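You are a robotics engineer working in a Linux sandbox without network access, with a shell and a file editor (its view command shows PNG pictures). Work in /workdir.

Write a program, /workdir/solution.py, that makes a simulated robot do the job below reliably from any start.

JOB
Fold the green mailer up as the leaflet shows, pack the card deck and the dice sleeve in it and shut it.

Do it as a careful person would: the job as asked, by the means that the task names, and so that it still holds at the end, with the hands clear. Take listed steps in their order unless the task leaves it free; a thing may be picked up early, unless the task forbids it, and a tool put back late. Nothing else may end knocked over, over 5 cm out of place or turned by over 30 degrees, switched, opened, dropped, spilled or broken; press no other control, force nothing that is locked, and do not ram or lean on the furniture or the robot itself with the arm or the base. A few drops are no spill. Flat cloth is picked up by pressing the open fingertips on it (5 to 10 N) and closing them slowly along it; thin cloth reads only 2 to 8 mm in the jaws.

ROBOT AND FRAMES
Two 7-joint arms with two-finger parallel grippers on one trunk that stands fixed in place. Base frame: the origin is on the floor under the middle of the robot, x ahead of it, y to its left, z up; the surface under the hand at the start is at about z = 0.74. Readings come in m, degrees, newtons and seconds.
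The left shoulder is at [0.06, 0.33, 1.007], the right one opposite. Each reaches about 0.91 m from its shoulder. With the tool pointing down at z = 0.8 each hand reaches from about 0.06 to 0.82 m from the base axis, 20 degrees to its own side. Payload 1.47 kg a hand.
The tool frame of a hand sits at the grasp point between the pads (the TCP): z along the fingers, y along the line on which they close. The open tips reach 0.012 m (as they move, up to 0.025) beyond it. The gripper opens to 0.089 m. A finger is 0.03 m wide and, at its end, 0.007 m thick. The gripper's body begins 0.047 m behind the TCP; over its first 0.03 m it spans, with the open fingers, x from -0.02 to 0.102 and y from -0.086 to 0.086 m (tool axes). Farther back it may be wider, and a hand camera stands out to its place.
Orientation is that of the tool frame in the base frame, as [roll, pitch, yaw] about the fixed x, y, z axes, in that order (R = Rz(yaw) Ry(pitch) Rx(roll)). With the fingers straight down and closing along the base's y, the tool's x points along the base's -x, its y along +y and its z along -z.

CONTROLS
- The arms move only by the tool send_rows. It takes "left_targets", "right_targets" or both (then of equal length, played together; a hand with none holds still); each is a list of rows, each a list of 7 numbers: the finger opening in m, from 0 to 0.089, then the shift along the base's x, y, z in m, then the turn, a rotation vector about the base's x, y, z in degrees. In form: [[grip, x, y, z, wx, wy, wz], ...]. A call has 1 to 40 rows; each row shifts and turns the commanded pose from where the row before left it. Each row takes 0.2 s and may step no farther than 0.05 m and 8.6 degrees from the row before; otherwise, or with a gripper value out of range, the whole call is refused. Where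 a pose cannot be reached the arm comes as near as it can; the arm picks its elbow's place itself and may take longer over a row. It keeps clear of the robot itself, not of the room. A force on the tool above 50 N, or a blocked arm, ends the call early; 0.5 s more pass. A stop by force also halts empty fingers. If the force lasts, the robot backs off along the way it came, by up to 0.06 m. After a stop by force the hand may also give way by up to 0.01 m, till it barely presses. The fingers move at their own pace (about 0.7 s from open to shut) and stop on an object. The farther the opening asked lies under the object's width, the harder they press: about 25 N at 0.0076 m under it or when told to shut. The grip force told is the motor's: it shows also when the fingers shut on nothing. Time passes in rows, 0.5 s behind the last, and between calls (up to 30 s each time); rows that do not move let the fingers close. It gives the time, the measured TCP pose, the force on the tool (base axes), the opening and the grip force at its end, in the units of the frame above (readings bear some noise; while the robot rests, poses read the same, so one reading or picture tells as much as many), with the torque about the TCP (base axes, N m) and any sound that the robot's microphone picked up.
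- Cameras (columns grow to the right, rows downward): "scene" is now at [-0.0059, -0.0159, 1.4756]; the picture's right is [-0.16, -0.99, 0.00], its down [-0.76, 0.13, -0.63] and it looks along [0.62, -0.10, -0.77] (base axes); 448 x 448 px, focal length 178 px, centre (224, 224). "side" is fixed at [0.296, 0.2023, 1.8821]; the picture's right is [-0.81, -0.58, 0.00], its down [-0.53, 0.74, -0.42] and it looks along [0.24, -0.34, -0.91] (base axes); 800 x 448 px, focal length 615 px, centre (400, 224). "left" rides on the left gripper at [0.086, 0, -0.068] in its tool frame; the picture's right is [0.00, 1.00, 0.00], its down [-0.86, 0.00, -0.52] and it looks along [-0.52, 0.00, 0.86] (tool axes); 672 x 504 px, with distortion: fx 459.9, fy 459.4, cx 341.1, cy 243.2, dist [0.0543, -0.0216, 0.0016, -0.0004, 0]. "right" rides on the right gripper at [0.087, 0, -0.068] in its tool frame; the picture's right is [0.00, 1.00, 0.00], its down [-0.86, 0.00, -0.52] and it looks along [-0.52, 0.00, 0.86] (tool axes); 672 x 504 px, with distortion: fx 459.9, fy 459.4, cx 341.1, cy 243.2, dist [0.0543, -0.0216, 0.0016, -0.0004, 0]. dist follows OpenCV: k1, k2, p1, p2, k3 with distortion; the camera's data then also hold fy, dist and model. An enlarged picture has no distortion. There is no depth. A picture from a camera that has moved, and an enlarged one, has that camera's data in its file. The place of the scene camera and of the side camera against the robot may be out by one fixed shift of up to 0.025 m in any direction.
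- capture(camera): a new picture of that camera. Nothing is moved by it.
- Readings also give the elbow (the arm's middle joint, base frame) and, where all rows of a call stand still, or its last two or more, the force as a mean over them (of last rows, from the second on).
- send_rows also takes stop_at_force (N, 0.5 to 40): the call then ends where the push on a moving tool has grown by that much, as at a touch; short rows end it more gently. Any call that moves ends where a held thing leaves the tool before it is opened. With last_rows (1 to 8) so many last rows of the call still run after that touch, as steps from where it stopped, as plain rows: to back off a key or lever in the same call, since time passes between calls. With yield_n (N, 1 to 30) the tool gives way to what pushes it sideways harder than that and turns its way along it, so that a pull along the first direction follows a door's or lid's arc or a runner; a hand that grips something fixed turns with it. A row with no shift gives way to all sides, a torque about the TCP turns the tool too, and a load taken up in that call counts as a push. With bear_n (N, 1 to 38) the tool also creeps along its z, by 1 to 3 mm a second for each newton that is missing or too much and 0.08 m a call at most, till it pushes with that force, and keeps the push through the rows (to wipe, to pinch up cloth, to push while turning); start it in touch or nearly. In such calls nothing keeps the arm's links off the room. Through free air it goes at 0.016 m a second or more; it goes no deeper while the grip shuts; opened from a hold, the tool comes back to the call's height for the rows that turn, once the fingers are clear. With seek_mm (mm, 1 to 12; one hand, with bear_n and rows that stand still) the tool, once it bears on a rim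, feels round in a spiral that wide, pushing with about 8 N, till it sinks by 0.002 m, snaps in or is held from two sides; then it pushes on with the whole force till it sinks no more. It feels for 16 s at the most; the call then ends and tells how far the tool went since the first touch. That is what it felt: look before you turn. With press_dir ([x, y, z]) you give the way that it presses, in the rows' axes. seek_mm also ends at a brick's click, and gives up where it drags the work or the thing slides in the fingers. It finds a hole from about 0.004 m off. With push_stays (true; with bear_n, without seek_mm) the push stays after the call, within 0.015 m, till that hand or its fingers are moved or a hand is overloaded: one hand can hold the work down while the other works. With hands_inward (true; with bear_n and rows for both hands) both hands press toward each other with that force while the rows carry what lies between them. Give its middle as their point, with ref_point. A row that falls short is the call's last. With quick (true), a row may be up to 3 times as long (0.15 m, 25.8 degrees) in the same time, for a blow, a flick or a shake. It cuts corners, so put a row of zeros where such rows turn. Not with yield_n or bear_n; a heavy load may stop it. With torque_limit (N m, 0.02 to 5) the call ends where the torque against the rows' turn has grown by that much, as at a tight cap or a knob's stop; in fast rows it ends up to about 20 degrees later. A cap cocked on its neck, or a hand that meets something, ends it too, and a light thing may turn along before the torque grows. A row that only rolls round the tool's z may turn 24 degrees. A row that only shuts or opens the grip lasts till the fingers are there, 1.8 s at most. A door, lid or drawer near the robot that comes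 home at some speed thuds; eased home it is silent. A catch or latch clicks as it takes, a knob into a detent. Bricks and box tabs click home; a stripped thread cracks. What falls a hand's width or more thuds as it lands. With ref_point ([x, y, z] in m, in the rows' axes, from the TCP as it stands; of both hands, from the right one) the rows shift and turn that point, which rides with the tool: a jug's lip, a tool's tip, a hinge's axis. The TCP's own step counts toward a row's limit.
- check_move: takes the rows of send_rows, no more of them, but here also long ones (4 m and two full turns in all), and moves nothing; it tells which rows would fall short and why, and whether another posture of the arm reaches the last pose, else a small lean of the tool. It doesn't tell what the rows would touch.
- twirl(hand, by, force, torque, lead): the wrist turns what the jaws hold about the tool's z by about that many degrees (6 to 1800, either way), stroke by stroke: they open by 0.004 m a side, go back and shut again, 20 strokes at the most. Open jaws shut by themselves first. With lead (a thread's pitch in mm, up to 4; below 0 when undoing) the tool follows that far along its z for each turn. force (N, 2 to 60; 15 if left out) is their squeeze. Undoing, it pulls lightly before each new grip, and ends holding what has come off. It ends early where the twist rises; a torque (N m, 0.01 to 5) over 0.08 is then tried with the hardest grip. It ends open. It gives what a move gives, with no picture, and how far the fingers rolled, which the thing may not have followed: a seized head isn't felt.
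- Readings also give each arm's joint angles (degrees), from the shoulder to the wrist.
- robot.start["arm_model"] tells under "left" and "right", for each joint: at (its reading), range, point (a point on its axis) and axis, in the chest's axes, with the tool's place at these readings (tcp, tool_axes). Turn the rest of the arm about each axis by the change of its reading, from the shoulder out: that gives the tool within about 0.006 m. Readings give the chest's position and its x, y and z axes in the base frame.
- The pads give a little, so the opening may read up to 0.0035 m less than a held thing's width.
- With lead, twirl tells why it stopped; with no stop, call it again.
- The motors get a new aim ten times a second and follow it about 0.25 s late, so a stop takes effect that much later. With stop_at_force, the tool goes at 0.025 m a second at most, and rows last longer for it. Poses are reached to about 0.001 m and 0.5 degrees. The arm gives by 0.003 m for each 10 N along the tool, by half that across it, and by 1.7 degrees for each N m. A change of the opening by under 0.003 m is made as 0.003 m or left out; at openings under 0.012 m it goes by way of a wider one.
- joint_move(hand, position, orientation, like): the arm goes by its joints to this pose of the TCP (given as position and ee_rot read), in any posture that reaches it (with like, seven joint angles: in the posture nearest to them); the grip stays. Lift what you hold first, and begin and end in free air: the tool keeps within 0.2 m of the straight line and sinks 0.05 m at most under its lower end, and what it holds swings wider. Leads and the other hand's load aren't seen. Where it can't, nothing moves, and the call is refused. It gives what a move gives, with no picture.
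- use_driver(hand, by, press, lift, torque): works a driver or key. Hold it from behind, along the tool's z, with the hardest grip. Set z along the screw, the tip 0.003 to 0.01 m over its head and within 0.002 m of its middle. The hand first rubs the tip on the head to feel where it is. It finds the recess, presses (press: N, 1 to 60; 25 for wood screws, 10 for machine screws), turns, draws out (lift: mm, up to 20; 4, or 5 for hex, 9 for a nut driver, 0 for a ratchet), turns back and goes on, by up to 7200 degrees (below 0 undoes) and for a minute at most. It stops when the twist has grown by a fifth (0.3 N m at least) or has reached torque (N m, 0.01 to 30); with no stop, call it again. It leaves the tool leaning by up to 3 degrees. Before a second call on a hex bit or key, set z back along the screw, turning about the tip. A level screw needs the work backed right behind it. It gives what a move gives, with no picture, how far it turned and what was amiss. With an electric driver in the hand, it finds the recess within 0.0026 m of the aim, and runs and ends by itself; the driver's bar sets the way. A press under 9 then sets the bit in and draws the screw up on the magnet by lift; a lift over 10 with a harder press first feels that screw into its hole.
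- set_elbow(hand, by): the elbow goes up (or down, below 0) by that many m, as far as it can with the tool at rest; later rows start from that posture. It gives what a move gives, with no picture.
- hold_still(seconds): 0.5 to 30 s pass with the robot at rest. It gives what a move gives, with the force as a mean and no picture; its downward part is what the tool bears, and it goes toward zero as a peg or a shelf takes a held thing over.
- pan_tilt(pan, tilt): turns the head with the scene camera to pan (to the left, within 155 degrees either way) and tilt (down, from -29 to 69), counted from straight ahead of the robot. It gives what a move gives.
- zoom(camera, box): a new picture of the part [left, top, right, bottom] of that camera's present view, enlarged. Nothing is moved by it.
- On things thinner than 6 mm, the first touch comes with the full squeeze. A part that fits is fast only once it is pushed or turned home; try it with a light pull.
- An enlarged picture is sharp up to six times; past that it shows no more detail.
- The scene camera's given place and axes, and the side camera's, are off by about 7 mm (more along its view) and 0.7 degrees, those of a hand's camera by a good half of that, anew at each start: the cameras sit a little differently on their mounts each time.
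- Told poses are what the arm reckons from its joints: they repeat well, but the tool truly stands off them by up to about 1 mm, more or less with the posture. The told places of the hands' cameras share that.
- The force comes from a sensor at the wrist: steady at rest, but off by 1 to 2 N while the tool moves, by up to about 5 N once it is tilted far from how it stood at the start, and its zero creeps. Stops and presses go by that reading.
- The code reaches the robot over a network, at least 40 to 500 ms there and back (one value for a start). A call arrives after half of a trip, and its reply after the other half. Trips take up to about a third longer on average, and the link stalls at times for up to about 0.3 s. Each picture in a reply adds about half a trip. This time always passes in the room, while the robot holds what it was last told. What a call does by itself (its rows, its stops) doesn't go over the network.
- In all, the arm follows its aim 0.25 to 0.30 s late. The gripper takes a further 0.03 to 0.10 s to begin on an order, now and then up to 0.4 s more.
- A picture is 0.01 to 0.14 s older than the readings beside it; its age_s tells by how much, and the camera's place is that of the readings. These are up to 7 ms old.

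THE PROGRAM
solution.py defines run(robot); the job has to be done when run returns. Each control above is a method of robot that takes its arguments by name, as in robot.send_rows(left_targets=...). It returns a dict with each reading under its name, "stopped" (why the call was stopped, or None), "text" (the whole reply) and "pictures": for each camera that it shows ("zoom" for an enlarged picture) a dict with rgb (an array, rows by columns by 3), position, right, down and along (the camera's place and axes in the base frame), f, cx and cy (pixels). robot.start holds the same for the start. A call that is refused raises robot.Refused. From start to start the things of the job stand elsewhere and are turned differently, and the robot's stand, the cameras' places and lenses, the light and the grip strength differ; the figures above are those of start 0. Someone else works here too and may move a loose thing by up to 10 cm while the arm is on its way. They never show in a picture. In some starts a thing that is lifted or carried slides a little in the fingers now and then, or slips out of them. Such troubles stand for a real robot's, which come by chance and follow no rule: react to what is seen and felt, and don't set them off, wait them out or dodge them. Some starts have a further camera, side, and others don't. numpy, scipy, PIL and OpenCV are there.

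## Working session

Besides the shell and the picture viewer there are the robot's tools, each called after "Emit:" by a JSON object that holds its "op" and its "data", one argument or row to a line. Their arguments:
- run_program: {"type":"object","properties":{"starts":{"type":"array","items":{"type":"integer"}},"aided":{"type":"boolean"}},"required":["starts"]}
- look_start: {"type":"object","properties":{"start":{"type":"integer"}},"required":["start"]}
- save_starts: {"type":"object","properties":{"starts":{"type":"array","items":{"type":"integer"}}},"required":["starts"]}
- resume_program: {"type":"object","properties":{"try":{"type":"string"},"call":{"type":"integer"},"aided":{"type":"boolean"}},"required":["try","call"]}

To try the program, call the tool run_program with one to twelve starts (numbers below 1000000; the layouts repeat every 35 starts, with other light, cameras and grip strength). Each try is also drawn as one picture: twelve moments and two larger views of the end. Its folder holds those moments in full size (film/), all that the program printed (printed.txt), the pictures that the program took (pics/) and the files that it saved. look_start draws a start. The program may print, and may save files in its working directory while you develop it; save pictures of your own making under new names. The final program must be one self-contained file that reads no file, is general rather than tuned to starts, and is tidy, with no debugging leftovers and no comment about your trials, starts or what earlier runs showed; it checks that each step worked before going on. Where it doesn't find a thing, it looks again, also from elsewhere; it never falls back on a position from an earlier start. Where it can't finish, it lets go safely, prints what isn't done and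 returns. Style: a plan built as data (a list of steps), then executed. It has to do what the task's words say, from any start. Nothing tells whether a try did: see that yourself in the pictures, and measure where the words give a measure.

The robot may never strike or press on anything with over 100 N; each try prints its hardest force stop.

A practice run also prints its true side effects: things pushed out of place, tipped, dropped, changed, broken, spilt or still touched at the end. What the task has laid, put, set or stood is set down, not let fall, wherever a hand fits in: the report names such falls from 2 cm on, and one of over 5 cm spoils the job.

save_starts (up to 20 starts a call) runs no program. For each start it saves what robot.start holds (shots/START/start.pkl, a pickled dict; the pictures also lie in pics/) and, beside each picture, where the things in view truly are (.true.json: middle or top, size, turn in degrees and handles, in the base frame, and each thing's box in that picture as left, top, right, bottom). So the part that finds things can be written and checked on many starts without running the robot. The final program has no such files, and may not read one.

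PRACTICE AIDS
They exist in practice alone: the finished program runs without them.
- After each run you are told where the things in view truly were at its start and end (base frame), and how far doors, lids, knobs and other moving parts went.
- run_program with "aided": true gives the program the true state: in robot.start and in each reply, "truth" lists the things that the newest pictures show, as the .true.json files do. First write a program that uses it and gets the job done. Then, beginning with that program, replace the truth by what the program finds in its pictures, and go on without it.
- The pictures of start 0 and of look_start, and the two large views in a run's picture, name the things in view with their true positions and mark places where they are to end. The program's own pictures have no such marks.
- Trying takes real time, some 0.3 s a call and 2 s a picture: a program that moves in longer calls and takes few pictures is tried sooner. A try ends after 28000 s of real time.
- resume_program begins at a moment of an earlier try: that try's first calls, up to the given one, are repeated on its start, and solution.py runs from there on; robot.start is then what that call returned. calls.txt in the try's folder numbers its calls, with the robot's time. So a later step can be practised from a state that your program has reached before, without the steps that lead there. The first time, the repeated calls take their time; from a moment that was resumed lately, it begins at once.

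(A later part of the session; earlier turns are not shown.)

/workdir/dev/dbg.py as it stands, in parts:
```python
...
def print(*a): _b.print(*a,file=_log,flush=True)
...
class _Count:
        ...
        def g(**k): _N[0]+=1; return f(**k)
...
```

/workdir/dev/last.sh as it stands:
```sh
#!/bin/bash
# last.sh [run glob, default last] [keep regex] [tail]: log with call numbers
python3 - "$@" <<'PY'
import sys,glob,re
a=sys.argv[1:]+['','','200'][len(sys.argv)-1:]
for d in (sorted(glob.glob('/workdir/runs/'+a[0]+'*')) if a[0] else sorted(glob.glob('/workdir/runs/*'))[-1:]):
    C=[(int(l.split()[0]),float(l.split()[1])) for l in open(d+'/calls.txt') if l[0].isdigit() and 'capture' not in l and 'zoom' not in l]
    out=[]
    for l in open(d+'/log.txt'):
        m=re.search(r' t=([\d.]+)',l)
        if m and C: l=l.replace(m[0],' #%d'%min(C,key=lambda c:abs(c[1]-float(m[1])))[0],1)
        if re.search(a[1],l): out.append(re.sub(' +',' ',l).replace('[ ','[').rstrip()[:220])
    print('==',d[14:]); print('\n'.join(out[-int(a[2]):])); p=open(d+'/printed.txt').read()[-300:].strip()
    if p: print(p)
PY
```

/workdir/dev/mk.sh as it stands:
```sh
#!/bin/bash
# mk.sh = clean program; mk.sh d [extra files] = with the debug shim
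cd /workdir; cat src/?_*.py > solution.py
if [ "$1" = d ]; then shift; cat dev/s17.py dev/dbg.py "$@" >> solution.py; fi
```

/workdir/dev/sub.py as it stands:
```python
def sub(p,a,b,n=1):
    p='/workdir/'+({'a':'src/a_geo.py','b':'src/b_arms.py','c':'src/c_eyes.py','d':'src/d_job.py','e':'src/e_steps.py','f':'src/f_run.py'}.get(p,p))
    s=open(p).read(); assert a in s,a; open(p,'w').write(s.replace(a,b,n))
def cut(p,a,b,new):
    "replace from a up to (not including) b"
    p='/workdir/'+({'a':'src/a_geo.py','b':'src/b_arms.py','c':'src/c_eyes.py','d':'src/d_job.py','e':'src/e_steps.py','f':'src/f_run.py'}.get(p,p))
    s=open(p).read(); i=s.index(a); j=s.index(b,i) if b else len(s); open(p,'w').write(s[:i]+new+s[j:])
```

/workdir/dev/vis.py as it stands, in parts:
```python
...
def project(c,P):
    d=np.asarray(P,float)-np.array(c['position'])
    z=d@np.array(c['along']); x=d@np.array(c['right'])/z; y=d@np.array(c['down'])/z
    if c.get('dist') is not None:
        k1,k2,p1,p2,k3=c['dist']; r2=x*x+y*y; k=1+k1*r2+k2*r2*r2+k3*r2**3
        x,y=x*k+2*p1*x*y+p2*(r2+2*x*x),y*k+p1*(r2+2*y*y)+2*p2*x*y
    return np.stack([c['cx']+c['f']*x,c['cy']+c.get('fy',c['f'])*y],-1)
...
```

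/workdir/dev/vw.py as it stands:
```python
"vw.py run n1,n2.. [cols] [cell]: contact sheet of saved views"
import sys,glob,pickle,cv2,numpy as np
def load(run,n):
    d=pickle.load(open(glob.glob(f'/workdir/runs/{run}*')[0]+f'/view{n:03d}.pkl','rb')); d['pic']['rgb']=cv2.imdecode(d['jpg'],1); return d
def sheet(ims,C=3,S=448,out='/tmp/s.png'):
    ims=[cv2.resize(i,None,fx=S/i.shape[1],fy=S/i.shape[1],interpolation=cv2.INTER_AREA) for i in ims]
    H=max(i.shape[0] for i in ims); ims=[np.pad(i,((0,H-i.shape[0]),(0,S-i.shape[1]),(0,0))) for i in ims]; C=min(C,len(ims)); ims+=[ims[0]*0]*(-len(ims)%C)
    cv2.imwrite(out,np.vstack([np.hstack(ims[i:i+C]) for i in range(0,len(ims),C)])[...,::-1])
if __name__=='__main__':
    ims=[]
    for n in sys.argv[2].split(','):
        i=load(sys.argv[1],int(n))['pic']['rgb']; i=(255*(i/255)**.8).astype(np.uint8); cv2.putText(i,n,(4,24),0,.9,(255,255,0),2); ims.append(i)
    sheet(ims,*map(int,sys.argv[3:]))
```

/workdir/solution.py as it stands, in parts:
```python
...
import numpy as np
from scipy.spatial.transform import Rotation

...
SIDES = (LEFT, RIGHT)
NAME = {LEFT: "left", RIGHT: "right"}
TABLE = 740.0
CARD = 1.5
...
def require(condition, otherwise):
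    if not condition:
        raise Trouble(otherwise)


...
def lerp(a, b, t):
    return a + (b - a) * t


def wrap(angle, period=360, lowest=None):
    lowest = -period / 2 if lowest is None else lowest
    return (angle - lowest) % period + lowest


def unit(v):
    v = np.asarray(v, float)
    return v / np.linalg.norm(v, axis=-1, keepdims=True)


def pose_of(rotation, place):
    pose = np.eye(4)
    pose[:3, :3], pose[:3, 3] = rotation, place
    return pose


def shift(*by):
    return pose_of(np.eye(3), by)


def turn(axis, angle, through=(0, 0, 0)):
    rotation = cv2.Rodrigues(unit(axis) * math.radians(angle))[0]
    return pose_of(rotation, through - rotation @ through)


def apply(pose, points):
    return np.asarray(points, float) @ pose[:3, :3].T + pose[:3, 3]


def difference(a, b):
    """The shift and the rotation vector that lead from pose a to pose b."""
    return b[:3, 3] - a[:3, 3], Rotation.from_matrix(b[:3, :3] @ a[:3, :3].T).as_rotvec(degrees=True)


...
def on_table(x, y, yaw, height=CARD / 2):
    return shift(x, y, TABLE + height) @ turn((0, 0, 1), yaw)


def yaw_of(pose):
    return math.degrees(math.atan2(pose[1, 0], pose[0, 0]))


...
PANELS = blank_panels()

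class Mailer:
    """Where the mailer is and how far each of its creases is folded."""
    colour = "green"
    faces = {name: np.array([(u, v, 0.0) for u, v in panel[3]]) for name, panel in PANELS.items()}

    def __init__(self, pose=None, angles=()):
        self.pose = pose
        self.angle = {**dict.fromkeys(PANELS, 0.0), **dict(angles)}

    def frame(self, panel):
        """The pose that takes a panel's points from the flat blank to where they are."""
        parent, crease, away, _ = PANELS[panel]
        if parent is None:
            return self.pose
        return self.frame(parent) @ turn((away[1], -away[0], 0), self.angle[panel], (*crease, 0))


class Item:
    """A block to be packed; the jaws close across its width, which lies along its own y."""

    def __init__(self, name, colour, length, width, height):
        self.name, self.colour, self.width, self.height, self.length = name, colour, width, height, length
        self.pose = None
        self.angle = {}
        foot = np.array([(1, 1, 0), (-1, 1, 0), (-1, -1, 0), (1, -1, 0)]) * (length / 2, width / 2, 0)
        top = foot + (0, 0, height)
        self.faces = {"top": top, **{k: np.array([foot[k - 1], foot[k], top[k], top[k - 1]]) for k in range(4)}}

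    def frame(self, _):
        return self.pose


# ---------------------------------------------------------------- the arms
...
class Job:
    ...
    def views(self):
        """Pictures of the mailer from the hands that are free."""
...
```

Emit:
{"op": "resume_program", "data": {
  "try": "040_start2",
  "call": 172,
  "aided": true
}}

```text
start 2: the program crashed; ended at 879 s after 218 calls; force stops 0; side effects: mo box lid is still touched; picture: runs/041_start2/film.png
truly, at the start (base frame, m): green mailer middle [0.598, -0.132, 0.741], turned -119.0 degrees; card deck middle [0.743, 0.091, 0.751], turned 124.0 degrees; green mailer inside top [0.601, -0.134, 0.742], turned -119.0 degrees; dice sleeve middle [0.735, -0.438, 0.751], turned -151.0 degrees
truly, at the end (base frame, m): green mailer middle [0.513, 0.003, 0.741], turned -90.0 degrees; card deck middle [0.517, 0.003, 0.751], turned 90.0 degrees; green mailer inside top [0.517, 0.003, 0.742], turned -90.0 degrees; dice sleeve middle [0.5, 0.005, 0.772], turned -90.0 degrees; green mailer right wall top middle [0.513, -0.085, 0.803], turned to 89.6 degrees (shut 90.0, open 0.0); green mailer lid middle [0.513, 0.003, 0.801], turned to 91.0 degrees (shut 90.0, open 0.0); green mailer front wall middle [0.459, 0.004, 0.772], turned to 89.2 degrees (shut 90.0, open 0.0); green mailer tuck flap middle [0.461, 0.004, 0.771], turned to 88.6 degrees (shut 90.0, open 0.0); green mailer right outer wall middle [0.513, -0.088, 0.772], turned to 89.6 degrees (shut 90.0, open 0.0); green mailer right lid wing middle [0.513, -0.074, 0.778], turned to 103.2 degrees (shut 90.0, open 0.0); green mailer right inner wall middle [0.513, -0.083, 0.773], turned to 90.3 degrees (shut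 90.0, open 0.0); green mailer right front ear middle [0.483, -0.085, 0.771], turned to 89.6 degrees (shut 90.0, open 0.0); green mailer right back ear middle [0.542, -0.085, 0.77], turned to 89.5 degrees (shut 90.0, open 0.0); green mailer left lid wing middle [0.513, 0.082, 0.778], turned to 99.5 degrees (shut 90.0, open 0.0); green mailer left wall top middle [0.514, 0.092, 0.803], turned to 89.3 degrees (shut 90.0, open 0.0); green mailer left inner wall middle [0.514, 0.09, 0.773], turned to 90.9 degrees (shut 90.0, open 0.0)
truly, parts that move: green mailer right front ear turns from 90 (shut) to 0 (open) degrees: 90.9 at the start, 89.4 to 90.9 on the way, 89.6 at the end; green mailer front wall turns from 90 (shut) to 0 (open) degrees: 85.9 at the start, 81 to 92.1 on the way, 89.2 at the end; green mailer left front ear turns from 90 (shut) to 0 (open) degrees: 90.5 at the start, 89.3 to 91.1 on the way, 89.5 at the end; green mailer left back ear turns from 90 (shut) to 0 (open) degrees: 85.3 at the start, 85.3 to 91.1 on the way, 89.5 at the end; green mailer right outer wall turns from 90 (shut) to 0 (open) degrees: 0.3 at the start, -0.6 to 90.4 on the way, 89.6 at the end; green mailer right back ear turns from 90 (shut) to 0 (open) degrees: 84.6 at the start, 84.5 to 90 on the way, 89.5 at the end; green mailer left lid wing turns from 90 (shut) to 0 (open) degrees: 1.3 at the start, 1.2 to 172 on the way, 99.5 at the end; green mailer lid turns from 90 (shut) to 0 (open) degrees: -0.3 at the start, -1 to 91 on the way, 91 at the end
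Traceback (most recent call last):
  File "solution.py", line 1047, in run
    _run0(robot if hasattr(type(robot),'fake') else _Count(robot))
    ~~~~~^^^^^^^^^^^^^^^^^^^^^^^^^^^^^^^^^^^^^^^^^^^^^^^^^^^^^^^^^
  File "solution.py", line 935, in run
    action(job, *arguments)
    ~~~~~~^^^^^^^^^^^^^^^^^
  File "solution.py", line 1041, in attempt
    return f(job,*a)
  File "solution.py", line 884, in shut_lid
    arms.go(RIGHT, weight(66), step=2)
    ~~~~~~~^^^^^^^^^^^^^^^^^^^^^^^^^^^
  File "solution.py", line 289, in go
    self.play([{side: (pose, opening)} for pose in poses], **how)
    ~~~~~~~~~^^^^^^^^^^^^^^^^^^^^^^^^^^^^^^^^^^^^^^^^^^^^^^^^^^^^
  File "solution.py", line 966, in _play
    try: _play0(self,frames,**k)
         ~~~~~~^^^^^^^^^^^^^^^^^
  File "solution.py", line 284, in play
    require(touch or not self.reply["stopped"], self.reply["stopped"])
    ~~~~~~~^^^^^^^^^^^^^^^^^^^^^^^^^^^^^^^^^^^^^^^^^^^^^^^^^^^^^^^^^^^
  File "solution.py", line 27, in require
    raise Trouble(otherwise)
<run_path>.Trouble: stopped in row 4 (right hand): the held thing left the tool; the commanded pose is now the measured one
```

```bash
cd /workdir; dev/last.sh "" "" | grep -vE "^swing|let_go|carry|^hold_|pick" | cut -c1-150
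```

```text
== 041_start2
STEP 10 roll_side call=172
 look hold_ears<roll_side:629 [524. 2.] -93.0 fr=81 ba=77 feR=91 beR=85 feL=90 beL=85
pinch:357<hold_ears<roll_side:629 #185 |l e=0,0,0 F=0,0,0 g=2.0 dbox=0,-1,0,0 fr=81 ba=77 beR=85
relieve:306<hold_ears<roll_side:629 #191 |l e=1,0,2 F=-1,2,5 g=2.0 dbox=3,-2,0,0 beR=85
 look roll_side:631 [513. -72.] -68.0 fr=92 ba=92 feR=91 beR=84 feL=90 beL=90
glide<roll_side:642 #199 |l e=0,-1,3 F=-1,0,5 g=2.0 dbox=0,-1,-0,0 oL=8
roll_side:643 #200 |r e=-1,0,0 F=0,0,0 g=0.0 dbox=0,-1,-0,0 oL=8
roll_side:644 #201 |r e=0,0,1 F=0,-1,0 g=0.0 dbox=0,0,-0,0 iR=6 oL=8 rR=6
glide<roll_side:645 #202 |l e=1,-1,3 F=-2,1,5 g=2.0 dbox=0,0,1,0 iR=11 rR=12 oR=13 beR=85
roll_side:646 #203 |r e=0,-1,1 F=0,0,0 g=0.0 dbox=0,0,0,0 rR=3
roll_side:647 #204 |r e=2,-2,5 F=-1,-3,7 g=0.0 dbox=0,1,0,0 rR=64 iR=8 wR=-3
roll_side:648 #205 |r e=1,0,2 F=1,1,3 g=0.0 dbox=0,1,0,0 rR=94 iR=28
roll_side:649 #206 |r e=0,-1,1 F=0,0,1 g=0.0 dbox=0,1,0,0 iR=17 rR=67 oR=85
roll_side:650 #207 |r e=0,0,1 F=0,0,0 g=52.4 dbox=0,1,0,0 iR=20 rR=75 oR=76
roll_side:652 #208 |r e=0,0,1 F=0,0,0 g=52.4 dbox=0,1,0,0 iR=21 rR=80 oR=79
roll_side:652 #209 |r e=0,-1,1 F=0,0,1 g=46.8 dbox=0,1,0,0 rR=83 iR=22 oR=85
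roll_side:652 #210 |r e=0,0,1 F=1,0,1 g=42.0 dbox=0,1,0,0 rR=78 iR=47 oR=86
roll_side:652 #211 |r e=0,0,1 F=1,0,1 g=32.4 dbox=0,1,0,0 rR=81 iR=62
roll_side:652 #212 |r e=0,-1,1 F=0,-2,2 g=20.8 dbox=0,1,0,0 rR=85 iR=75
roll_side:653 #213 |r e=0,-1,-1 F=2,-3,-4 g=7.2 dbox=-1,0,3,0 rR=73 iR=107
roll_side:654 #214 |r e=0,0,-1 F=1,-1,-4 g=7.2 dbox=0,-1,4,0 rR=73 iR=107
roll_side:659 #215 |r e=2,0,4 F=-1,-2,5 g=6.4 dbox=0,0,0,0 rR=74 iR=107
roll_side:659 #216 |r e=2,0,8 F=-5,-3,17 g=6.4 dbox=0,0,0,0 rR=74 iR=107
roll_side:659 #217 |r e=2,0,12 F=-9,-4,26 g=6.4 dbox=1,0,0,0 rR=74 iR=106
roll_side:659 #218 |r e=2,0,16 F=-13,-5,33 g=6.4 dbox=1,0,0,0 rR=76 iR=104
roll_side:659 #219 |r e=3,0,19 F=-14,-6,38 g=6.4 dbox=1,1,0,0 !! heard: click, click
relieve<roll_side:660 #220 |r e=0,0,0 F=-1,-1,0 g=6.4 dbox=1,1,0,0
roll_side:661 #221 |r e=0,0,0 F=0,0,0 g=20.4 dbox=1,0,0,0
roll_side:662 #222 |r e=0,0,0 F=0,0,0 g=20.4 dbox=0,0,0,0
roll_side:669 #223 |r e=1,1,1 F=0,0,0 g=20.4 dbox=0,0,0,0
STEP 11 roll_side call=228
 look hold_side<roll_side:629 [510. 1.] -90.0 fr=91 ba=91 feR=90 oR=90 beR=90 rR=90 feL=90 iR=91 beL=86
pinch:357<hold_side<roll_side:629 #242 |r e=0,0,0 F=0,0,0 g=6.4 dbox=1,1,0,0 beL=85
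 look roll_side:631 [510. 70.] -112.0 fr=91 ba=91 feR=90 oR=90 beR=90 rR=89 feL=90 iR=91 beL=85
glide<roll_side:642 #250 |r e=0,0,0 F=0,0,-1 g=6.4 dbox=1,-0,1,0
roll_side:643 #251 |l e=0,0,0 F=0,1,0 g=0.0 dbox=1,-0,-0,0 beL=85
roll_side:644 #252 |l e=0,0,1 F=0,1,-1 g=0.0 dbox=1,-0,1,0 rL=3 oL=6
glide<roll_side:645 #253 |r e=1,0,0 F=0,0,0 g=6.4 dbox=2,0,1,0 iL=8 rL=8 oL=16
roll_side:646 #254 |l e=1,0,1 F=0,1,0 g=0.0 dbox=1,0,0,0 iL=3 rL=3 oL=87
roll_side:647 #255 |l e=1,0,4 F=1,2,5 g=0.0 dbox=1,-2,0,0 rL=70 iL=7
roll_side:648 #256 |l e=0,0,2 F=0,1,3 g=0.0 dbox=1,0,0,0 rL=103 iL=11
roll_side:649 #257 |l e=0,0,1 F=0,0,0 g=0.0 dbox=1,0,0,0 iL=4 rL=76
roll_side:650 #258 |l e=0,1,1 F=0,1,0 g=53.2 dbox=1,0,0,0 iL=6 rL=87 oL=77
roll_side:652 #259 |l e=0,0,1 F=0,0,0 g=50.4 dbox=1,0,0,0 iL=6 oL=80
roll_side:652 #260 |l e=0,1,1 F=0,2,2 g=47.6 dbox=1,-1,0,0 iL=10 oL=83
roll_side:652 #261 |l e=0,0,2 F=0,0,0 g=43.2 dbox=1,0,0,0 rL=100 iL=20
roll_side:652 #262 |l e=0,0,1 F=0,1,2 g=32.4 dbox=1,0,0,0 rL=100 iL=40
roll_side:652 #263 |l e=0,0,2 F=1,2,2 g=21.2 dbox=1,-1,0,0 rL=101 iL=58
roll_side:653 #264 |l e=0,1,-1 F=1,3,-3 g=10.8 dbox=2,1,4,0 rL=77 iL=97
roll_side:654 #265 |l e=0,1,-1 F=1,3,-5 g=6.8 dbox=2,1,6,0 rL=74 iL=106
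roll_side:659 #266 |l e=1,0,5 F=-4,4,11 g=6.4 dbox=1,-1,0,0 rL=75 iL=106
roll_side:659 #267 |l e=2,0,10 F=-7,5,19 g=6.4 dbox=2,-1,0,0 rL=75 iL=105
roll_side:659 #268 |l e=2,0,14 F=-9,5,26 g=6.4 dbox=2,-1,0,-1 rL=77 iL=104
roll_side:659 #269 |l e=3,-1,17 F=-11,6,32 g=6.4 dbox=3,-2,0,-1 !! heard: click, click
relieve<roll_side:660 #270 |l e=0,0,0 F=-2,4,0 g=6.4 dbox=3,-1,0,-1
roll_side:661 #271 |l e=0,0,0 F=0,1,0 g=20.4 dbox=1,0,0,0
roll_side:662 #272 |l e=0,0,0 F=0,1,0 g=20.4 dbox=1,0,0,0
roll_side:669 #273 |l e=0,0,-1 F=0,0,0 g=20.4 dbox=1,0,0,0
STEP 12 pack call=278
 look pack:761 [511. 1.] -90.0 fr=91 ba=90 feR=90 oR=90 beR=90 rR=90 feL=90 iR=90 beL=90 oL=90 rL=89 iL=91
pack:775 #299 |l e=0,0,0 F=0,0,-1 g=59.2 dbox=0,0,0,0
set_down<pack:776 #300 |l e=0,0,3 F=-1,1,4 g=59.2 dbox=1,0,0,0
set_down<pack:776 #301 |l e=1,0,3 F=0,0,0 g=67.2 dbox=1,0,0,0
set_down<pack:776 #302 |l e=0,0,0 F=0,1,0 g=67.2 dbox=1,0,0,0
pack:781 #303 |l e=0,0,0 F=0,0,0 g=67.2 dbox=1,0,0,0
STEP 13 pack call=303
 look pack:761 [512. 1.] -90.0 fr=91 ba=90 feR=90 oR=90 beR=90 rR=90 feL=90 iR=90 beL=90 oL=90 rL=89 iL=91
pack:775 #321 |r e=1,0,0 F=0,0,-1 g=25.2 dbox=0,0,0,0
set_down<pack:776 #322 |r e=1,0,3 F=0,0,0 g=25.2 dbox=0,0,0,0 !! stopped in row 13 (right hand): the force on the tool changed by as much as was asked
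set_down<pack:776 #323 |r e=0,0,0 F=0,0,0 g=34.5 dbox=0,0,0,0
set_down<pack:776 #324 |r e=0,0,0 F=0,0,0 g=34.5 dbox=0,0,0,0
pack:781 #325 |r e=0,0,0 F=0,-1,0 g=34.5 dbox=0,0,0,0
STEP 14 fold_flaps call=325
 look hold_side<fold_flaps:838 [512. 1.] -90.0 fr=91 ba=90 feR=90 oR=90 beR=90 rR=90 feL=90 iR=90 beL=90 oL=90 rL=89 iL=91
pinch:357<hold_side<fold_flaps:838 #336 |l e=0,0,0 F=-1,0,0 g=6.4 dbox=-1,0,0,0
squeeze_wing<fold_flaps:839 #339 |r e=0,0,0 F=-1,0,0 g=0.0 dbox=-1,0,0,0
squeeze_wing<fold_flaps:839 #340 |r e=0,0,0 F=1,-2,0 g=0.0 dbox=-1,0,0,-1 wR=76
squeeze_wing<fold_flaps:839 #341 |r e=0,0,0 F=0,-2,0 g=34.1 dbox=-1,0,0,0 wR=78
squeeze_wing<fold_flaps:839 #342 |r e=0,0,0 F=-1,-2,0 g=30.8 dbox=0,0,0,0 wR=126
squeeze_wing<fold_flaps:839 #343 |r e=0,0,0 F=-1,-3,0 g=6.0 dbox=0,0,0,0 wR=172
pinch:357<squeeze_wing<fold_flaps:839 #344 |r e=0,0,0 F=-1,-3,0 g=6.0 dbox=0,0,0,0 wR=172
fold_flaps:841 #347 |l e=-1,0,-1 F=0,1,0 g=27.6 dbox=0,2,0,-1 wR=172
fold_tuck<fold_flaps:842 #351 |l e=-1,0,0 F=0,0,0 g=0.0 dbox=0,2,0,-1 wR=172
fold_tuck<fold_flaps:842 #352 |l e=0,0,1 F=2,0,2 g=0.0 dbox=0,2,0,-1 wR=172 tu=78
fold_tuck<fold_flaps:842 #353 |l e=0,0,0 F=0,-1,2 g=37.2 dbox=2,3,0,-1 wR=172 tu=82
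fold_tuck<fold_flaps:842 #354 |l e=0,0,1 F=0,1,2 g=32.8 dbox=2,3,0,-2 wR=172 tu=122
fold_tuck<fold_flaps:842 #355 |l e=0,0,1 F=0,1,2 g=17.5 dbox=2,3,0,-2 wR=172 tu=153
fold_tuck<fold_flaps:842 #356 |l e=0,0,0 F=0,0,0 g=34.5 dbox=2,3,0,-2 wR=172 tu=85
squeeze_wing<fold_flaps:843 #360 |l e=0,0,0 F=0,1,0 g=0.0 dbox=2,3,0,-2 wR=172 tu=85
squeeze_wing<fold_flaps:843 #361 |l e=0,0,0 F=1,2,0 g=0.0 dbox=0,1,0,0 wR=172 wL=80
squeeze_wing<fold_flaps:843 #362 |l e=0,0,0 F=0,1,0 g=34.1 dbox=1,1,0,-1 wR=172 wL=81
squeeze_wing<fold_flaps:843 #363 |l e=0,0,0 F=0,2,0 g=30.8 dbox=0,2,0,-1 wR=172 wL=123
squeeze_wing<fold_flaps:843 #364 |l e=0,1,0 F=0,4,0 g=6.0 dbox=0,0,0,0 wR=172 wL=172 tu=85
pinch:357<squeeze_wing<fold_flaps:843 #365 |l e=0,1,0 F=0,4,0 g=6.0 dbox=0,0,0,0 wR=172 wL=172 tu=85
release_wing<fold_flaps:845 #366 |l e=0,-1,0 F=0,1,0 g=32.0 dbox=0,2,0,-1 wL=138 wR=172
release_wing<fold_flaps:845 #367 |l e=0,0,0 F=0,0,0 g=32.0 dbox=0,2,0,-1 wR=172 wL=100 tu=85
release_wing<fold_flaps:845 #368 |r e=0,0,0 F=-1,0,0 g=31.6 dbox=1,2,0,0 wR=133 wL=100 tu=85
release_wing<fold_flaps:845 #369 |r e=0,0,0 F=0,0,0 g=31.6 dbox=1,2,0,0 wL=100 wR=104
STEP 15 shut_lid call=369
 look shut_lid:851 [513. 3.] -90.0 fr=91 ba=90 feR=90 oR=90 beR=90 rR=90 feL=90 iR=90 wR=104 beL=90 oL=90 wL=100 tu=85 rL=89 iL=91
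shut_lid:873 #380 |r e=0,0,0 F=0,0,0 g=50.1 dbox=0,0,0,0 wR=104 tu=85 wL=100
shut_lid:874 #381 |r e=1,0,7 F=-4,-1,12 g=51.2 dbox=0,0,0,0 wR=104 tu=85 wL=100
shut_lid:877 #384 |l e=-1,0,1 F=0,0,0 g=43.9 dbox=0,0,0,0 tu=85 wR=104 wL=100
shut_lid:878 #385 |l e=-1,0,1 F=0,1,1 g=43.9 dbox=0,0,0,0 tu=105 wR=104 wL=100
shut_lid:879 #386 |l e=-1,0,0 F=0,1,2 g=28.9 dbox=0,0,0,0 tu=114 wR=104 wL=100
shut_lid:880 #387 |l e=-2,-1,1 F=-1,0,3 g=48.0 dbox=0,0,0,0 tu=110 wR=103 li=68 wL=100
shut_lid:881 #388 |l e=0,0,1 F=1,2,2 g=71.6 dbox=0,0,0,0 tu=105 wR=103 li=68 wL=100
shut_lid:882 #389 |l e=0,0,3 F=0,1,5 g=72.0 dbox=0,0,0,0 wR=103 wL=100
shut_lid:884 #390 |r e=-1,0,0 F=0,0,0 g=50.1 dbox=0,0,0,0 wR=103 wL=100 !! stopped in row 4 (right hand): the held thing left the tool; the commanded 
stopped"], self.reply["stopped"])
    ~~~~~~~^^^^^^^^^^^^^^^^^^^^^^^^^^^^^^^^^^^^^^^^^^^^^^^^^^^^^^^^^^^
  File "solution.py", line 27, in require
    raise Trouble(otherwise)
<run_path>.Trouble: stopped in row 4 (right hand): the held thing left the tool; the commanded pose is now the measured one
```

```bash
cd /workdir; dev/py - <<'E'
import vw,glob,pickle
for r in('039','041'):
  for f in sorted(glob.glob(f'runs/{r}*/view*.pkl'))[19*(r=='039'):]:
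    d=pickle.load(open(f,'rb')); print(r,f[-7:-4],d['cam'],d['where'].split('<',2)[-1],end=' | ')
E
dev/py - <<'E'
import vw,numpy as np,cv2
ims=[]
for r,n in [('039',20),('039',21),('039',23),('041',1),('041',2),('041',3),('041',4),('041',6),('041',10),('041',14),('041',15),('041',16)]:
    try: i=vw.load(r,n)['pic']['rgb']
    except: continue
    i=(255*(i/255)**.8).astype(np.uint8); cv2.putText(i,f'{r}.{n}',(4,24),0,.9,(255,255,0),2); ims.append(i)
vw.sheet(ims,3,500)
E
```

```text
039 020 right fold_back:550 | 039 021 right hold_front<fold_ears:580 | 039 022 left hold_front<fold_ears:580 | 039 023 right hold_front<fold_ears:580 | 039 024 left hold_front<fold_ears:580 | 039 025 right hold_ears<roll_side:624 | 039 026 left hold_ears<roll_side:624 | 039 027 right roll_side:626 | 041 001 left hold_ears<roll_side:629 | 041 002 right hold_ears<roll_side:629 | 041 003 right roll_side:631 | 041 004 left hold_side<roll_side:629 | 041 005 right hold_side<roll_side:629 | 041 006 left roll_side:631 | 041 007 right pack:761 | 041 008 left pack:761 | 041 009 scene pack:762 | 041 010 left pack:762 | 041 011 left pack:761 | 041 012 right pack:761 | 041 013 scene pack:762 | 041 014 right pack:762 | 041 015 right hold_side<fold_flaps:838 | 041 016 left hold_side<fold_flaps:838 | 041 017 left shut_lid:851 | 041 018 right shut_lid:851 | 
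```

View /tmp/s.png

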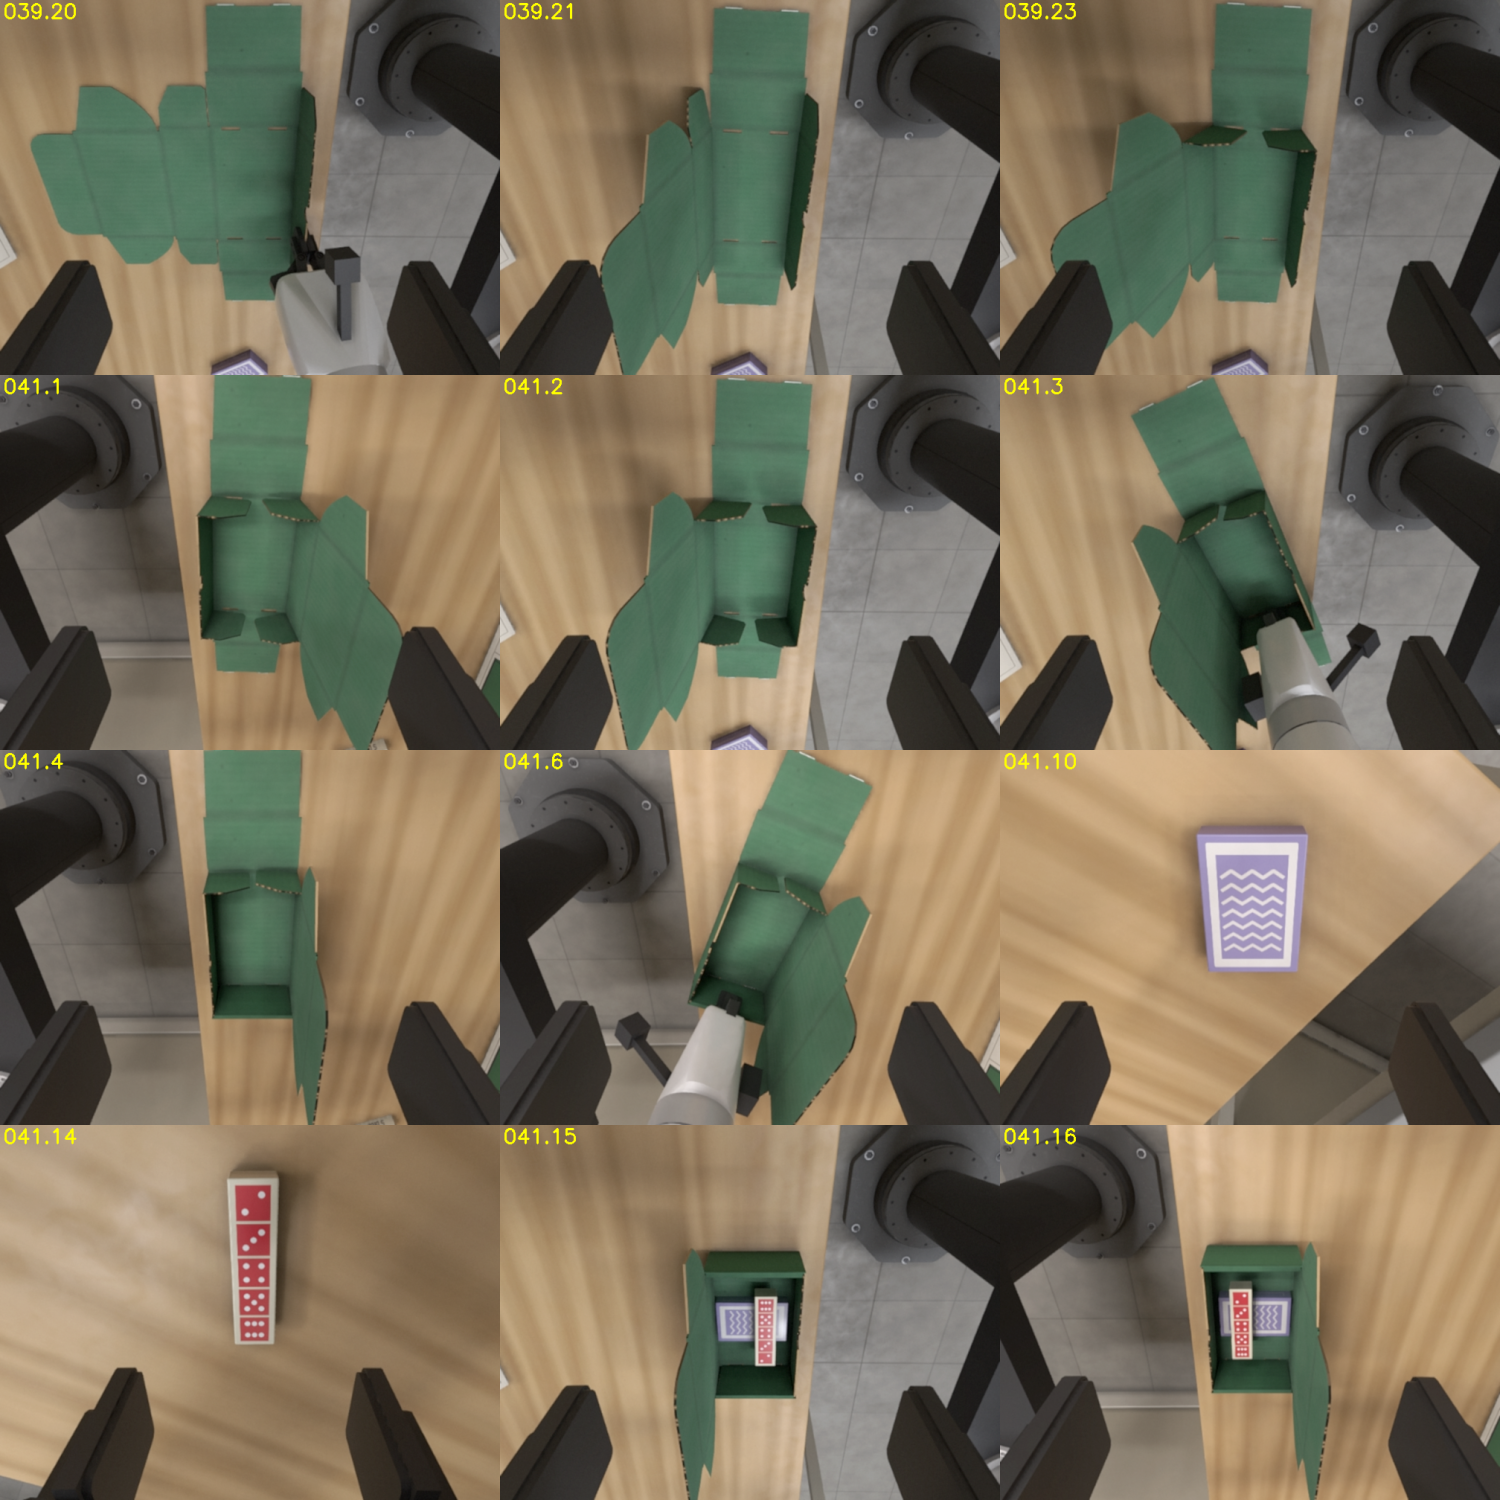

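```bash
cd /workdir && ls shots/0 shots/0/pics; dev/py - <<'E'
import pickle,json,glob,numpy as np,cv2,vis
np.set_printoptions(precision=2,suppress=True,linewidth=200)
def ch(c,P):
    q=vis.project(c,P); H,W=c['rgb'].shape[:2]; ok=((q>2)&(q<[W-2,H-2])).all(-1)&((np.asarray(P)-c['position'])@np.array(c['along'])>0)
    if ok.sum()<5: return None
    v=c['rgb'][q[ok,1].astype(int),q[ok,0].astype(int)].astype(float)+4; l=np.log(v); return np.r_[np.median(l[:,0]-l[:,1]),np.median(l[:,1]-l[:,2]),np.median(v[:,1])/255]
R={}
for s in range(20):
    st=pickle.load(open(f'shots/{s}/start.pkl','rb')); T={}
    for f in glob.glob(f'shots/{s}/pics/*.true.json'):
        j=json.load(open(f)); j=j if isinstance(j,list) else j.get('things',j)
        for t in j: T[t['name']]=t
    m=np.array(T['green mailer']['centre']); g=np.mgrid[-1:1:9j,-1:1:9j].reshape(2,-1).T; g=np.c_[g,g[:,0]*0]
    for cam,c in st['pictures'].items():
        for k,P in(('green',m+g*.04),('wood',np.r_[[m[0]+.05,-.42,.74]+g*[.08,.1,0],[m[0]+.05,.42,.74]+g*[.08,.1,0]]),('deck',T['card deck']['centre']+g*.02+[0,0,.009]),('dice',T['dice sleeve']['centre']+g*.005+[0,0,.011])):
            v=ch(c,P)
            if v is not None: R.setdefault((k,'hand' if cam in('left','right') else cam),[]).append(v)
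for k in sorted(R): v=np.array(R[k]); print(k,len(v),'rg',np.quantile(v[:,0],[0,.1,.5,.9,1]),'gb',np.quantile(v[:,1],[0,.1,.5,.9,1]),'G',np.quantile(v[:,2],[0,.5,1]))
print(T['card deck'],T['dice sleeve'])
E
```

```text
shots/0:
pics
start.pkl

shots/0/pics:
000_left.json
000_left.png
000_left.true.json
000_right.json
000_right.png
000_right.true.json
000_scene.json
000_scene.png
000_scene.true.json
000_side.json
000_side.png
000_side.true.json
('deck', 'hand') 17 rg [0.07 0.08 0.11 0.15 0.17] gb [-0.24 -0.19 -0.12 -0.07 -0.05] G [0.33 0.41 0.55]
('deck', 'scene') 20 rg [0.05 0.05 0.11 0.15 0.26] gb [-0.16 -0.13 -0.07 -0.02  0.2 ] G [0.3  0.44 0.53]
('deck', 'side') 20 rg [0.03 0.05 0.1  0.17 0.22] gb [-0.18 -0.15 -0.02  0.09  0.16] G [0.18 0.41 0.85]
('dice', 'hand') 19 rg [0.17 0.65 1.16 1.27 1.39] gb [-0.05 -0.03  0.05  0.14  0.27] G [0.11 0.17 0.34]
('dice', 'scene') 20 rg [0.17 0.18 0.29 0.83 0.93] gb [0.12 0.12 0.22 0.42 0.51] G [0.22 0.29 0.56]
('dice', 'side') 20 rg [0.02 0.07 0.21 0.65 0.81] gb [0.02 0.07 0.16 0.37 0.48] G [0.14 0.31 0.88]
('green', 'hand') 32 rg [-0.43 -0.42 -0.38 -0.34 -0.24] gb [0.28 0.32 0.35 0.4  0.45] G [0.26 0.32 0.39]
('green', 'scene') 20 rg [-0.43 -0.42 -0.38 -0.34 -0.3 ] gb [0.26 0.3  0.35 0.39 0.4 ] G [0.29 0.32 0.4 ]
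('green', 'side') 20 rg [-0.44 -0.42 -0.37 -0.34 -0.3 ] gb [0.27 0.29 0.36 0.39 0.41] G [0.28 0.33 0.47]
('wood', 'hand') 39 rg [0.2  0.24 0.26 0.31 0.41] gb [0.32 0.36 0.43 0.48 0.54] G [0.27 0.37 0.48]
('wood', 'scene') 20 rg [0.22 0.22 0.26 0.31 0.35] gb [0.34 0.38 0.43 0.47 0.49] G [0.33 0.37 0.42]
('wood', 'side') 20 rg [0.03 0.04 0.21 0.29 0.3 ] gb [0.04 0.08 0.33 0.43 0.45] G [0.33 0.45 0.75]
{'name': 'card deck', 'centre': [0.59, 0.251, 0.749], 'size': [0.059, 0.091, 0.019], 'yaw': 152.0, 'tilt': 0, 'foot_top_z': [0.74, 0.759], 'box': [385, 224, 510, 320]} {'name': 'dice sleeve', 'centre': [0.446, -0.452, 0.751], 'size': [0.104, 0.026, 0.022], 'yaw': -35.0, 'tilt': 0, 'foot_top_z': [0.74, 0.762]}
```

```bash
cd /workdir && cat > src/c_eyes.py <<'E'

# ---------------------------------------------------------------- the eyes

class View:
    """A picture without distortion, its camera, and what colour each of its pixels has."""

    def __init__(self, camera, picture, mounts):
        self.camera, self.mounts = camera, mounts
        self.told = pose_of(np.column_stack([picture[axis] for axis in ("right", "down", "along")]),
                            1000 * np.array(picture["position"]))
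        self.lens = np.array([(picture["f"], 0, picture["cx"] - 0.5),
                              (0, picture.get("fy", picture["f"]), picture["cy"] - 0.5), (0, 0, 1)])
        rgb = picture["rgb"].astype(np.float32)
        if picture.get("dist") is not None:
            rgb = cv2.undistort(rgb, self.lens, np.array(picture["dist"], float))
        rgb = cv2.GaussianBlur(rgb, (0, 0), 0.7)
        r, g, b = np.log(rgb + 4).transpose(2, 0, 1)
        warm, yellow = r - g, g - b
        masks = {"green": (warm < -0.12) & (yellow > 0.08),
                 "wood": (warm > 0.1) & (warm < 0.6) & (yellow > 0.26),
                 "purple": (yellow < -0.1) & (abs(warm) < 0.3),
                 "red": (warm > 0.55) & (yellow < 0.26)}
        masks["pale"] = ~np.any(list(masks.values()), 0) & (g > np.median(g) - 0.2)
        self.maps = {name: mask.astype(np.float32) for name, mask in masks.items()}
        self.maps.update(greenness=rgb[..., 1] - rgb[..., 0], blueness=rgb[..., 2].copy(), shade=g.copy(), warmth=warm)

    def pose(self):
        return self.told @ self.mounts.get(self.camera, np.eye(4))

    def project(self, points):
        pose = self.pose()
        rays = (points - pose[:3, 3]) @ (pose[:3, :3] @ self.lens.T)
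        return rays[..., :2] / np.maximum(rays[..., 2:], 1)

    def sample(self, name, pixels):
        """The values of a map, or of a named one, at a table of pixels; 0 outside the picture."""
        image = self.maps[name] if isinstance(name, str) else name
        return cv2.remap(image, pixels.astype(np.float32), None, cv2.INTER_LINEAR)

    def profiles(self, name, pixels, normals, reach):
        """A map's values across edges, a row for each, in steps of half a pixel."""
        return self.sample(name, pixels[:, None] + normals[:, None] * np.arange(-reach, reach + 0.1, 0.5)[:, None])


def rims(thing, view, faces=None):
    """Points on the edges of a thing's faces: their pixels and outward directions in the view."""
    pixels, normals = [], []
    for face in faces or thing.faces:
        frame = thing.frame(face)
        lift = np.sign((view.pose()[:3, 3] - frame[:3, 3]) @ frame[:3, 2]) * thing.thickness / 2
        here, ahead, outside = view.project(apply(frame, thing.rims[face] + (0, 0, lift)))
        across = unit((ahead - here) @ [(0, 1), (-1, 0)] + 1e-9)
        pixels.append(here)
        normals.append(across * np.sign(np.sum(across * (outside - here), 1, keepdims=True)))
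    return np.vstack(pixels), np.vstack(normals)


def match_outline(thing, view, reach):
    """Looks for a thing's outline up to `reach` pixels from where it should be.

    Gives the rim points that were found, their normals, their places along these, and
    how many points could have been found.
    """
    pixels, normals = rims(thing, view)
    cover = np.zeros_like(view.maps["wood"])
    for face, corners in thing.faces.items():
        cv2.fillPoly(cover, [np.int32(view.project(apply(thing.frame(face), corners)).round())], 1.0)
    inward = view.profiles(np.ones_like(cover), pixels, normals, 4).min(1) > 0.9
    free = inward & (view.profiles(cover, pixels, normals, 4)[:, -3:].max(1) < 0.1)
    inside, outside, signal = (sum(view.profiles(name, pixels, normals, reach + 3) for name in names) for names in thing.edge)
    fall = signal[:, 5:-7] - signal[:, 7:-5]
    fall = fall * (inside[:, 1:-11] > 0.5) * (outside[:, 11:-1] > 0.5)
    nearest = fall * np.exp(-np.linspace(-1, 1, fall.shape[1]) ** 2 / 2)
    peak, rows = nearest.argmax(1), np.arange(len(fall))
    found = free & (fall[rows, peak] > 8) & (peak > 0) & (peak < fall.shape[1] - 1)
    near = np.clip(peak[:, None] + np.arange(-3, 4), 0, fall.shape[1] - 1)
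    weight = np.maximum(fall[rows[:, None], near] - fall[rows, peak, None] / 2, 1e-6)
    offset = (weight * near).sum(1) / weight.sum(1) / 2 - reach
    clear = free & (np.maximum(inside, outside)[:, [0, -1]].min(1) > 0.5)
    return found, normals[found], (np.sum(pixels * normals, 1) + offset)[found], np.sum(clear | found)


def fit(thing, views, creases=(), cameras=()):
    """Lays a thing's model on its outline in the views, by moving it over the table and bending
    the given creases, and corrects the mounts of the given cameras. Tells how well it then fits."""
    pose, angles, mounts = thing.pose, dict(thing.angle), views[0].mounts
    spread = np.array([30, 30, 15] + [4] * len(creases) + [4, 4, 4, 0.4, 0.4, 0.4] * len(cameras))

    def misfit(scaled):
        values = scaled * spread
        thing.pose = pose @ shift(*values[:2], 0) @ turn((0, 0, 1), values[2])
        thing.angle.update({crease: angles[crease] + bend for crease, bend in zip(creases, values[3:])})
        for camera, mount in zip(cameras, values[3 + len(creases):].reshape(-1, 6)):
            mounts[camera] = pose_of(Rotation.from_rotvec(mount[3:], degrees=True).as_matrix(), mount[:3])
        return np.concatenate([np.sum(rims(thing, view)[0][found] * normals, 1) - places
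                               for view, (found, normals, places, _) in zip(views, matches)] + [scaled])

    scaled = np.zeros(len(spread))
    for reach in (20, 12, 7, 4, 4):
        matches = [match_outline(thing, view, reach) for view in views]
        scaled = least_squares(misfit, scaled, loss="cauchy", f_scale=reach / 5, max_nfev=6).x
        misses = misfit(scaled)[:-len(scaled)]
    return np.sum(abs(misses) < 2) / max(sum(match[3] for match in matches), 25)


def search(thing, views, xs, ys, yaws):
    """Puts a thing where, of all the given places, the colours in the views suit it best."""
    height, thing.pose = thing.pose[2, 3] - TABLE, np.eye(4)
    inner = np.vstack([apply(thing.frame(face), lerp(corners.mean(0), corners, share))
                       for face, corners in thing.faces.items() for share in thing.shares])
    places = np.array([(x, y, 0) for x in xs for y in ys])[:, None]
    scores = np.zeros((len(yaws), len(places)))
    for view in views:
        for points, colours in ((inner, thing.within), (thing.surround, {"wood": 1, "green": 1})):
            suits = cv2.blur(sum(weight * view.maps[name] for name, weight in colours.items()), (3, 3))
            for row, yaw in zip(scores, yaws):
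                if len(points):
                    row += view.sample(suits, view.project(places + apply(on_table(0, 0, yaw, height), points))).mean(1)
    best, where = np.unravel_index(scores.argmax(), scores.shape)
    thing.pose = on_table(*places[where, 0, :2], yaws[best], height)
    return scores.max() / len(views)


def gauge(mailer, views, crease, angles, panels=None):
    """Sets a crease to that one of the angles at which its panels' edges show best in the views."""
    def contrast(angle):
        mailer.angle[crease] = angle
        total = 0
        for view in views:
            pixels, normals = rims(mailer, view, panels or [crease])
            steps = [np.ptp(view.profiles(name, pixels, normals, 1.5), axis=1) for name in ("shade", "warmth")]
            total += np.minimum(sum(steps), 0.6).mean()
        return total

    mailer.angle[crease] = max(angles, key=contrast)
    return mailer.angle[crease]


def table_edge(views):
    """How far ahead the table's front edge lies."""
    xs = np.arange(180, 520.0)
    grid = np.array([[(x, y, TABLE) for x in xs] for y in range(-500, 500, 5)])
    votes = np.zeros(len(xs))
    for view in views:
        pixels = view.project(grid)
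        wood = view.sample("wood", pixels)
        floor = view.sample(1 - view.maps["wood"] - view.maps["green"], pixels)
        beyond, before = (cv2.blur(part, (24, 1), anchor=(anchor, 0)) for part, anchor in ((wood, 0), (floor, 23)))
        votes += np.sum((beyond * before) ** 4, 0)
    require(votes.max() > 8, "the table's edge is not in sight")
    return xs[votes.argmax()]


class Eyes:
    """Takes views, corrected by what is known of how the cameras sit on their mounts."""

    def __init__(self, robot):
        self.robot, self.mounts = robot, {}

    def view(self, camera):
        return View(camera, self.robot.capture(camera=camera)["pictures"][camera], self.mounts)

    def enlarged(self, view, points):
        """A sharper view of the part of a view that holds the points."""
        pixels = np.clip(view.project(np.array(points, float)), 0, view.maps["wood"].shape[::-1])
        box = [int(limit) for limit in (*pixels.min(0), *pixels.max(0))]
        return View(view.camera, self.robot.zoom(camera=view.camera, box=box)["pictures"]["zoom"], self.mounts)
E
dev/py - <<'E'
from sub import *
sub('a','from scipy.spatial','from scipy.optimize import least_squares\nfrom scipy.spatial')
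cut('a','class Mailer:','    def __init__(self, pose=None','''def rim_points(corners, spacing):
    """Points along a flat outline, the same a step further along it, and a step outside it."""
    ends = np.roll(corners, -1, 0)
    sense = np.sign(np.cross(corners, ends)[:, 2].sum())
    points = []
    for a, b in zip(corners, ends):
        count, ahead = int(np.linalg.norm(b - a) / spacing), unit(b - a)
        for k in range(count):
            here = lerp(a, b, (k + 0.5) / count)
            points.append((here, here + ahead, here + sense * np.cross(ahead, (0, 0, 1))))
    return np.array(points).reshape(-1, 3, 3).transpose(1, 0, 2)


class Mailer:
    """Where the mailer is and how far each of its creases is folded."""
    name, thickness = "mailer", CARD
    faces = {name: np.array([(u, v, 0.0) for u, v in panel[3]]) for name, panel in PANELS.items()}
    rims = {name: rim_points(corners, 6) for name, corners in faces.items()}
    edge = (("green",), ("wood",), ("greenness",))
    within, shares, surround = {"green": 1, "wood": -1}, (0.8,), ()

''')
cut('a','class Item:','    def frame(self, _)','''class Item:
    """A block to be packed, seen by its top; the jaws close across its width, which lies along its own y."""
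    thickness, shares = 0, (0, 0.3, 0.55, 0.8)

    def __init__(self, name, colour, length, width, height):
        self.name, self.length, self.width, self.height = name, length, width, height
        self.pose, self.angle = None, {}
        top = np.array([(1, 1, 1), (-1, 1, 1), (-1, -1, 1), (1, -1, 1)]) * (length / 2, width / 2, height)
        self.faces, self.rims = {"top": top}, {"top": rim_points(top, 4)}
        self.edge = ((colour, "pale"), ("wood", "green", colour, "pale"), ("blueness",))
        self.within = {colour: 1.5, "pale": 0.7, "wood": -0.5, "green": -0.5}
        here, _, outside = rim_points(top, 20)
        self.surround = lerp(here, outside, 12)

''')
E
cat dev/sub.py; dev/mk.sh; cat > dev/tv.py <<'E'
"test helpers for the vision"
import sys,glob,pickle,time,cv2,numpy as np,vw
from solution import *
import solution as S
np.set_printoptions(precision=2,suppress=True,linewidth=200)
TR={'front wall':'front','back wall':'back','lid':'lid','tuck flap':'tuck'}
for x in SIDES: TR.update({NAME[x]+' '+k:(v,x) for k,v in{'front ear':'front ear','back ear':'back ear','outer wall':'outer','wall top':'ridge','inner wall':'inner','lid wing':'wing'}.items()})
def get(run,ns,mounts):
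    D=[vw.load(run,n) for n in ns]; V=[View(d['cam'],d['pic'],mounts) for d in D]
    for v,d in zip(V,D):
        p=d['pic']; v.img=cv2.undistort(p['rgb'],v.lens,np.array(p['dist'],float)) if p.get('dist') is not None else p['rgb']
    return D,V
def true(d,name='green mailer'):
    t=d['things'][name]; return t['centre'][0]*1000,t['centre'][1]*1000,t['yaw']+90*(name=='card deck')
def err(th,t,per=360): return np.array([th.pose[0,3]-t[0],th.pose[1,3]-t[1],wrap(yaw_of(th.pose)-t[2],per)])
def draw(th,v,k=2,allp=False):
    im=cv2.resize((255*(v.img/255)**.8).astype(np.uint8),None,fx=k,fy=k,interpolation=cv2.INTER_CUBIC); px,n=rims(th,v); f,nn,pl,_=match_outline(th,v,4)
    P=lambda p:tuple(np.int32(np.clip((p+.5)*k-.5,-9999,9999)*16))
    if allp:
        for p in px: cv2.circle(im,P(p),12,(0,200,255),-1,cv2.LINE_AA,4)
    e=pl-np.sum(px[f]*nn,1)
    for p,a,d in zip(px[f],nn,e): cv2.circle(im,P(p),14,(255,255,0),-1,cv2.LINE_AA,4); cv2.line(im,P(p),P(p+a*d*8),(255,0,0),1,cv2.LINE_AA,4)
    return im
E
cat > /tmp/t.py <<'E'
from tv import *
M={}; D,V=get('039',range(12,18),M); t=true(D[0]); m=Mailer(on_table(t[0]+6,t[1]-5,t[2]+2)); t0=time.time()
print(fit(m,V),err(m,t)); print(fit(m,V,cameras=('left','right')),err(m,t),time.time()-t0)
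for c in M: print(c,*difference(np.eye(4),M[c]))
print(table_edge(V))
vw.sheet([draw(m,v) for v in (V[1],V[3])],1,1344)
E
dev/py /tmp/t.py
```

```text
def sub(p,a,b,n=1):
    p='/workdir/'+({'a':'src/a_geo.py','b':'src/b_arms.py','c':'src/c_eyes.py','d':'src/d_job.py','e':'src/e_steps.py','f':'src/f_run.py'}.get(p,p))
    s=open(p).read(); assert a in s,a; open(p,'w').write(s.replace(a,b,n))
def cut(p,a,b,new):
    "replace from a up to (not including) b"
    p='/workdir/'+({'a':'src/a_geo.py','b':'src/b_arms.py','c':'src/c_eyes.py','d':'src/d_job.py','e':'src/e_steps.py','f':'src/f_run.py'}.get(p,p))
    s=open(p).read(); i=s.index(a); j=s.index(b,i) if b else len(s); open(p,'w').write(s[:i]+new+s[j:])
0.33619763694951665 [ 2.4  -1.47  0.32]
0.8991596638655462 [-0.18  1.11 -0.3 ] 8.9125337600708
left [2.59 2.57 9.78] [ 0.31 -0.18 -0.04]
right [ 2.36 -1.42  9.17] [ 0.57 -0.37 -0.01]
426.0
```

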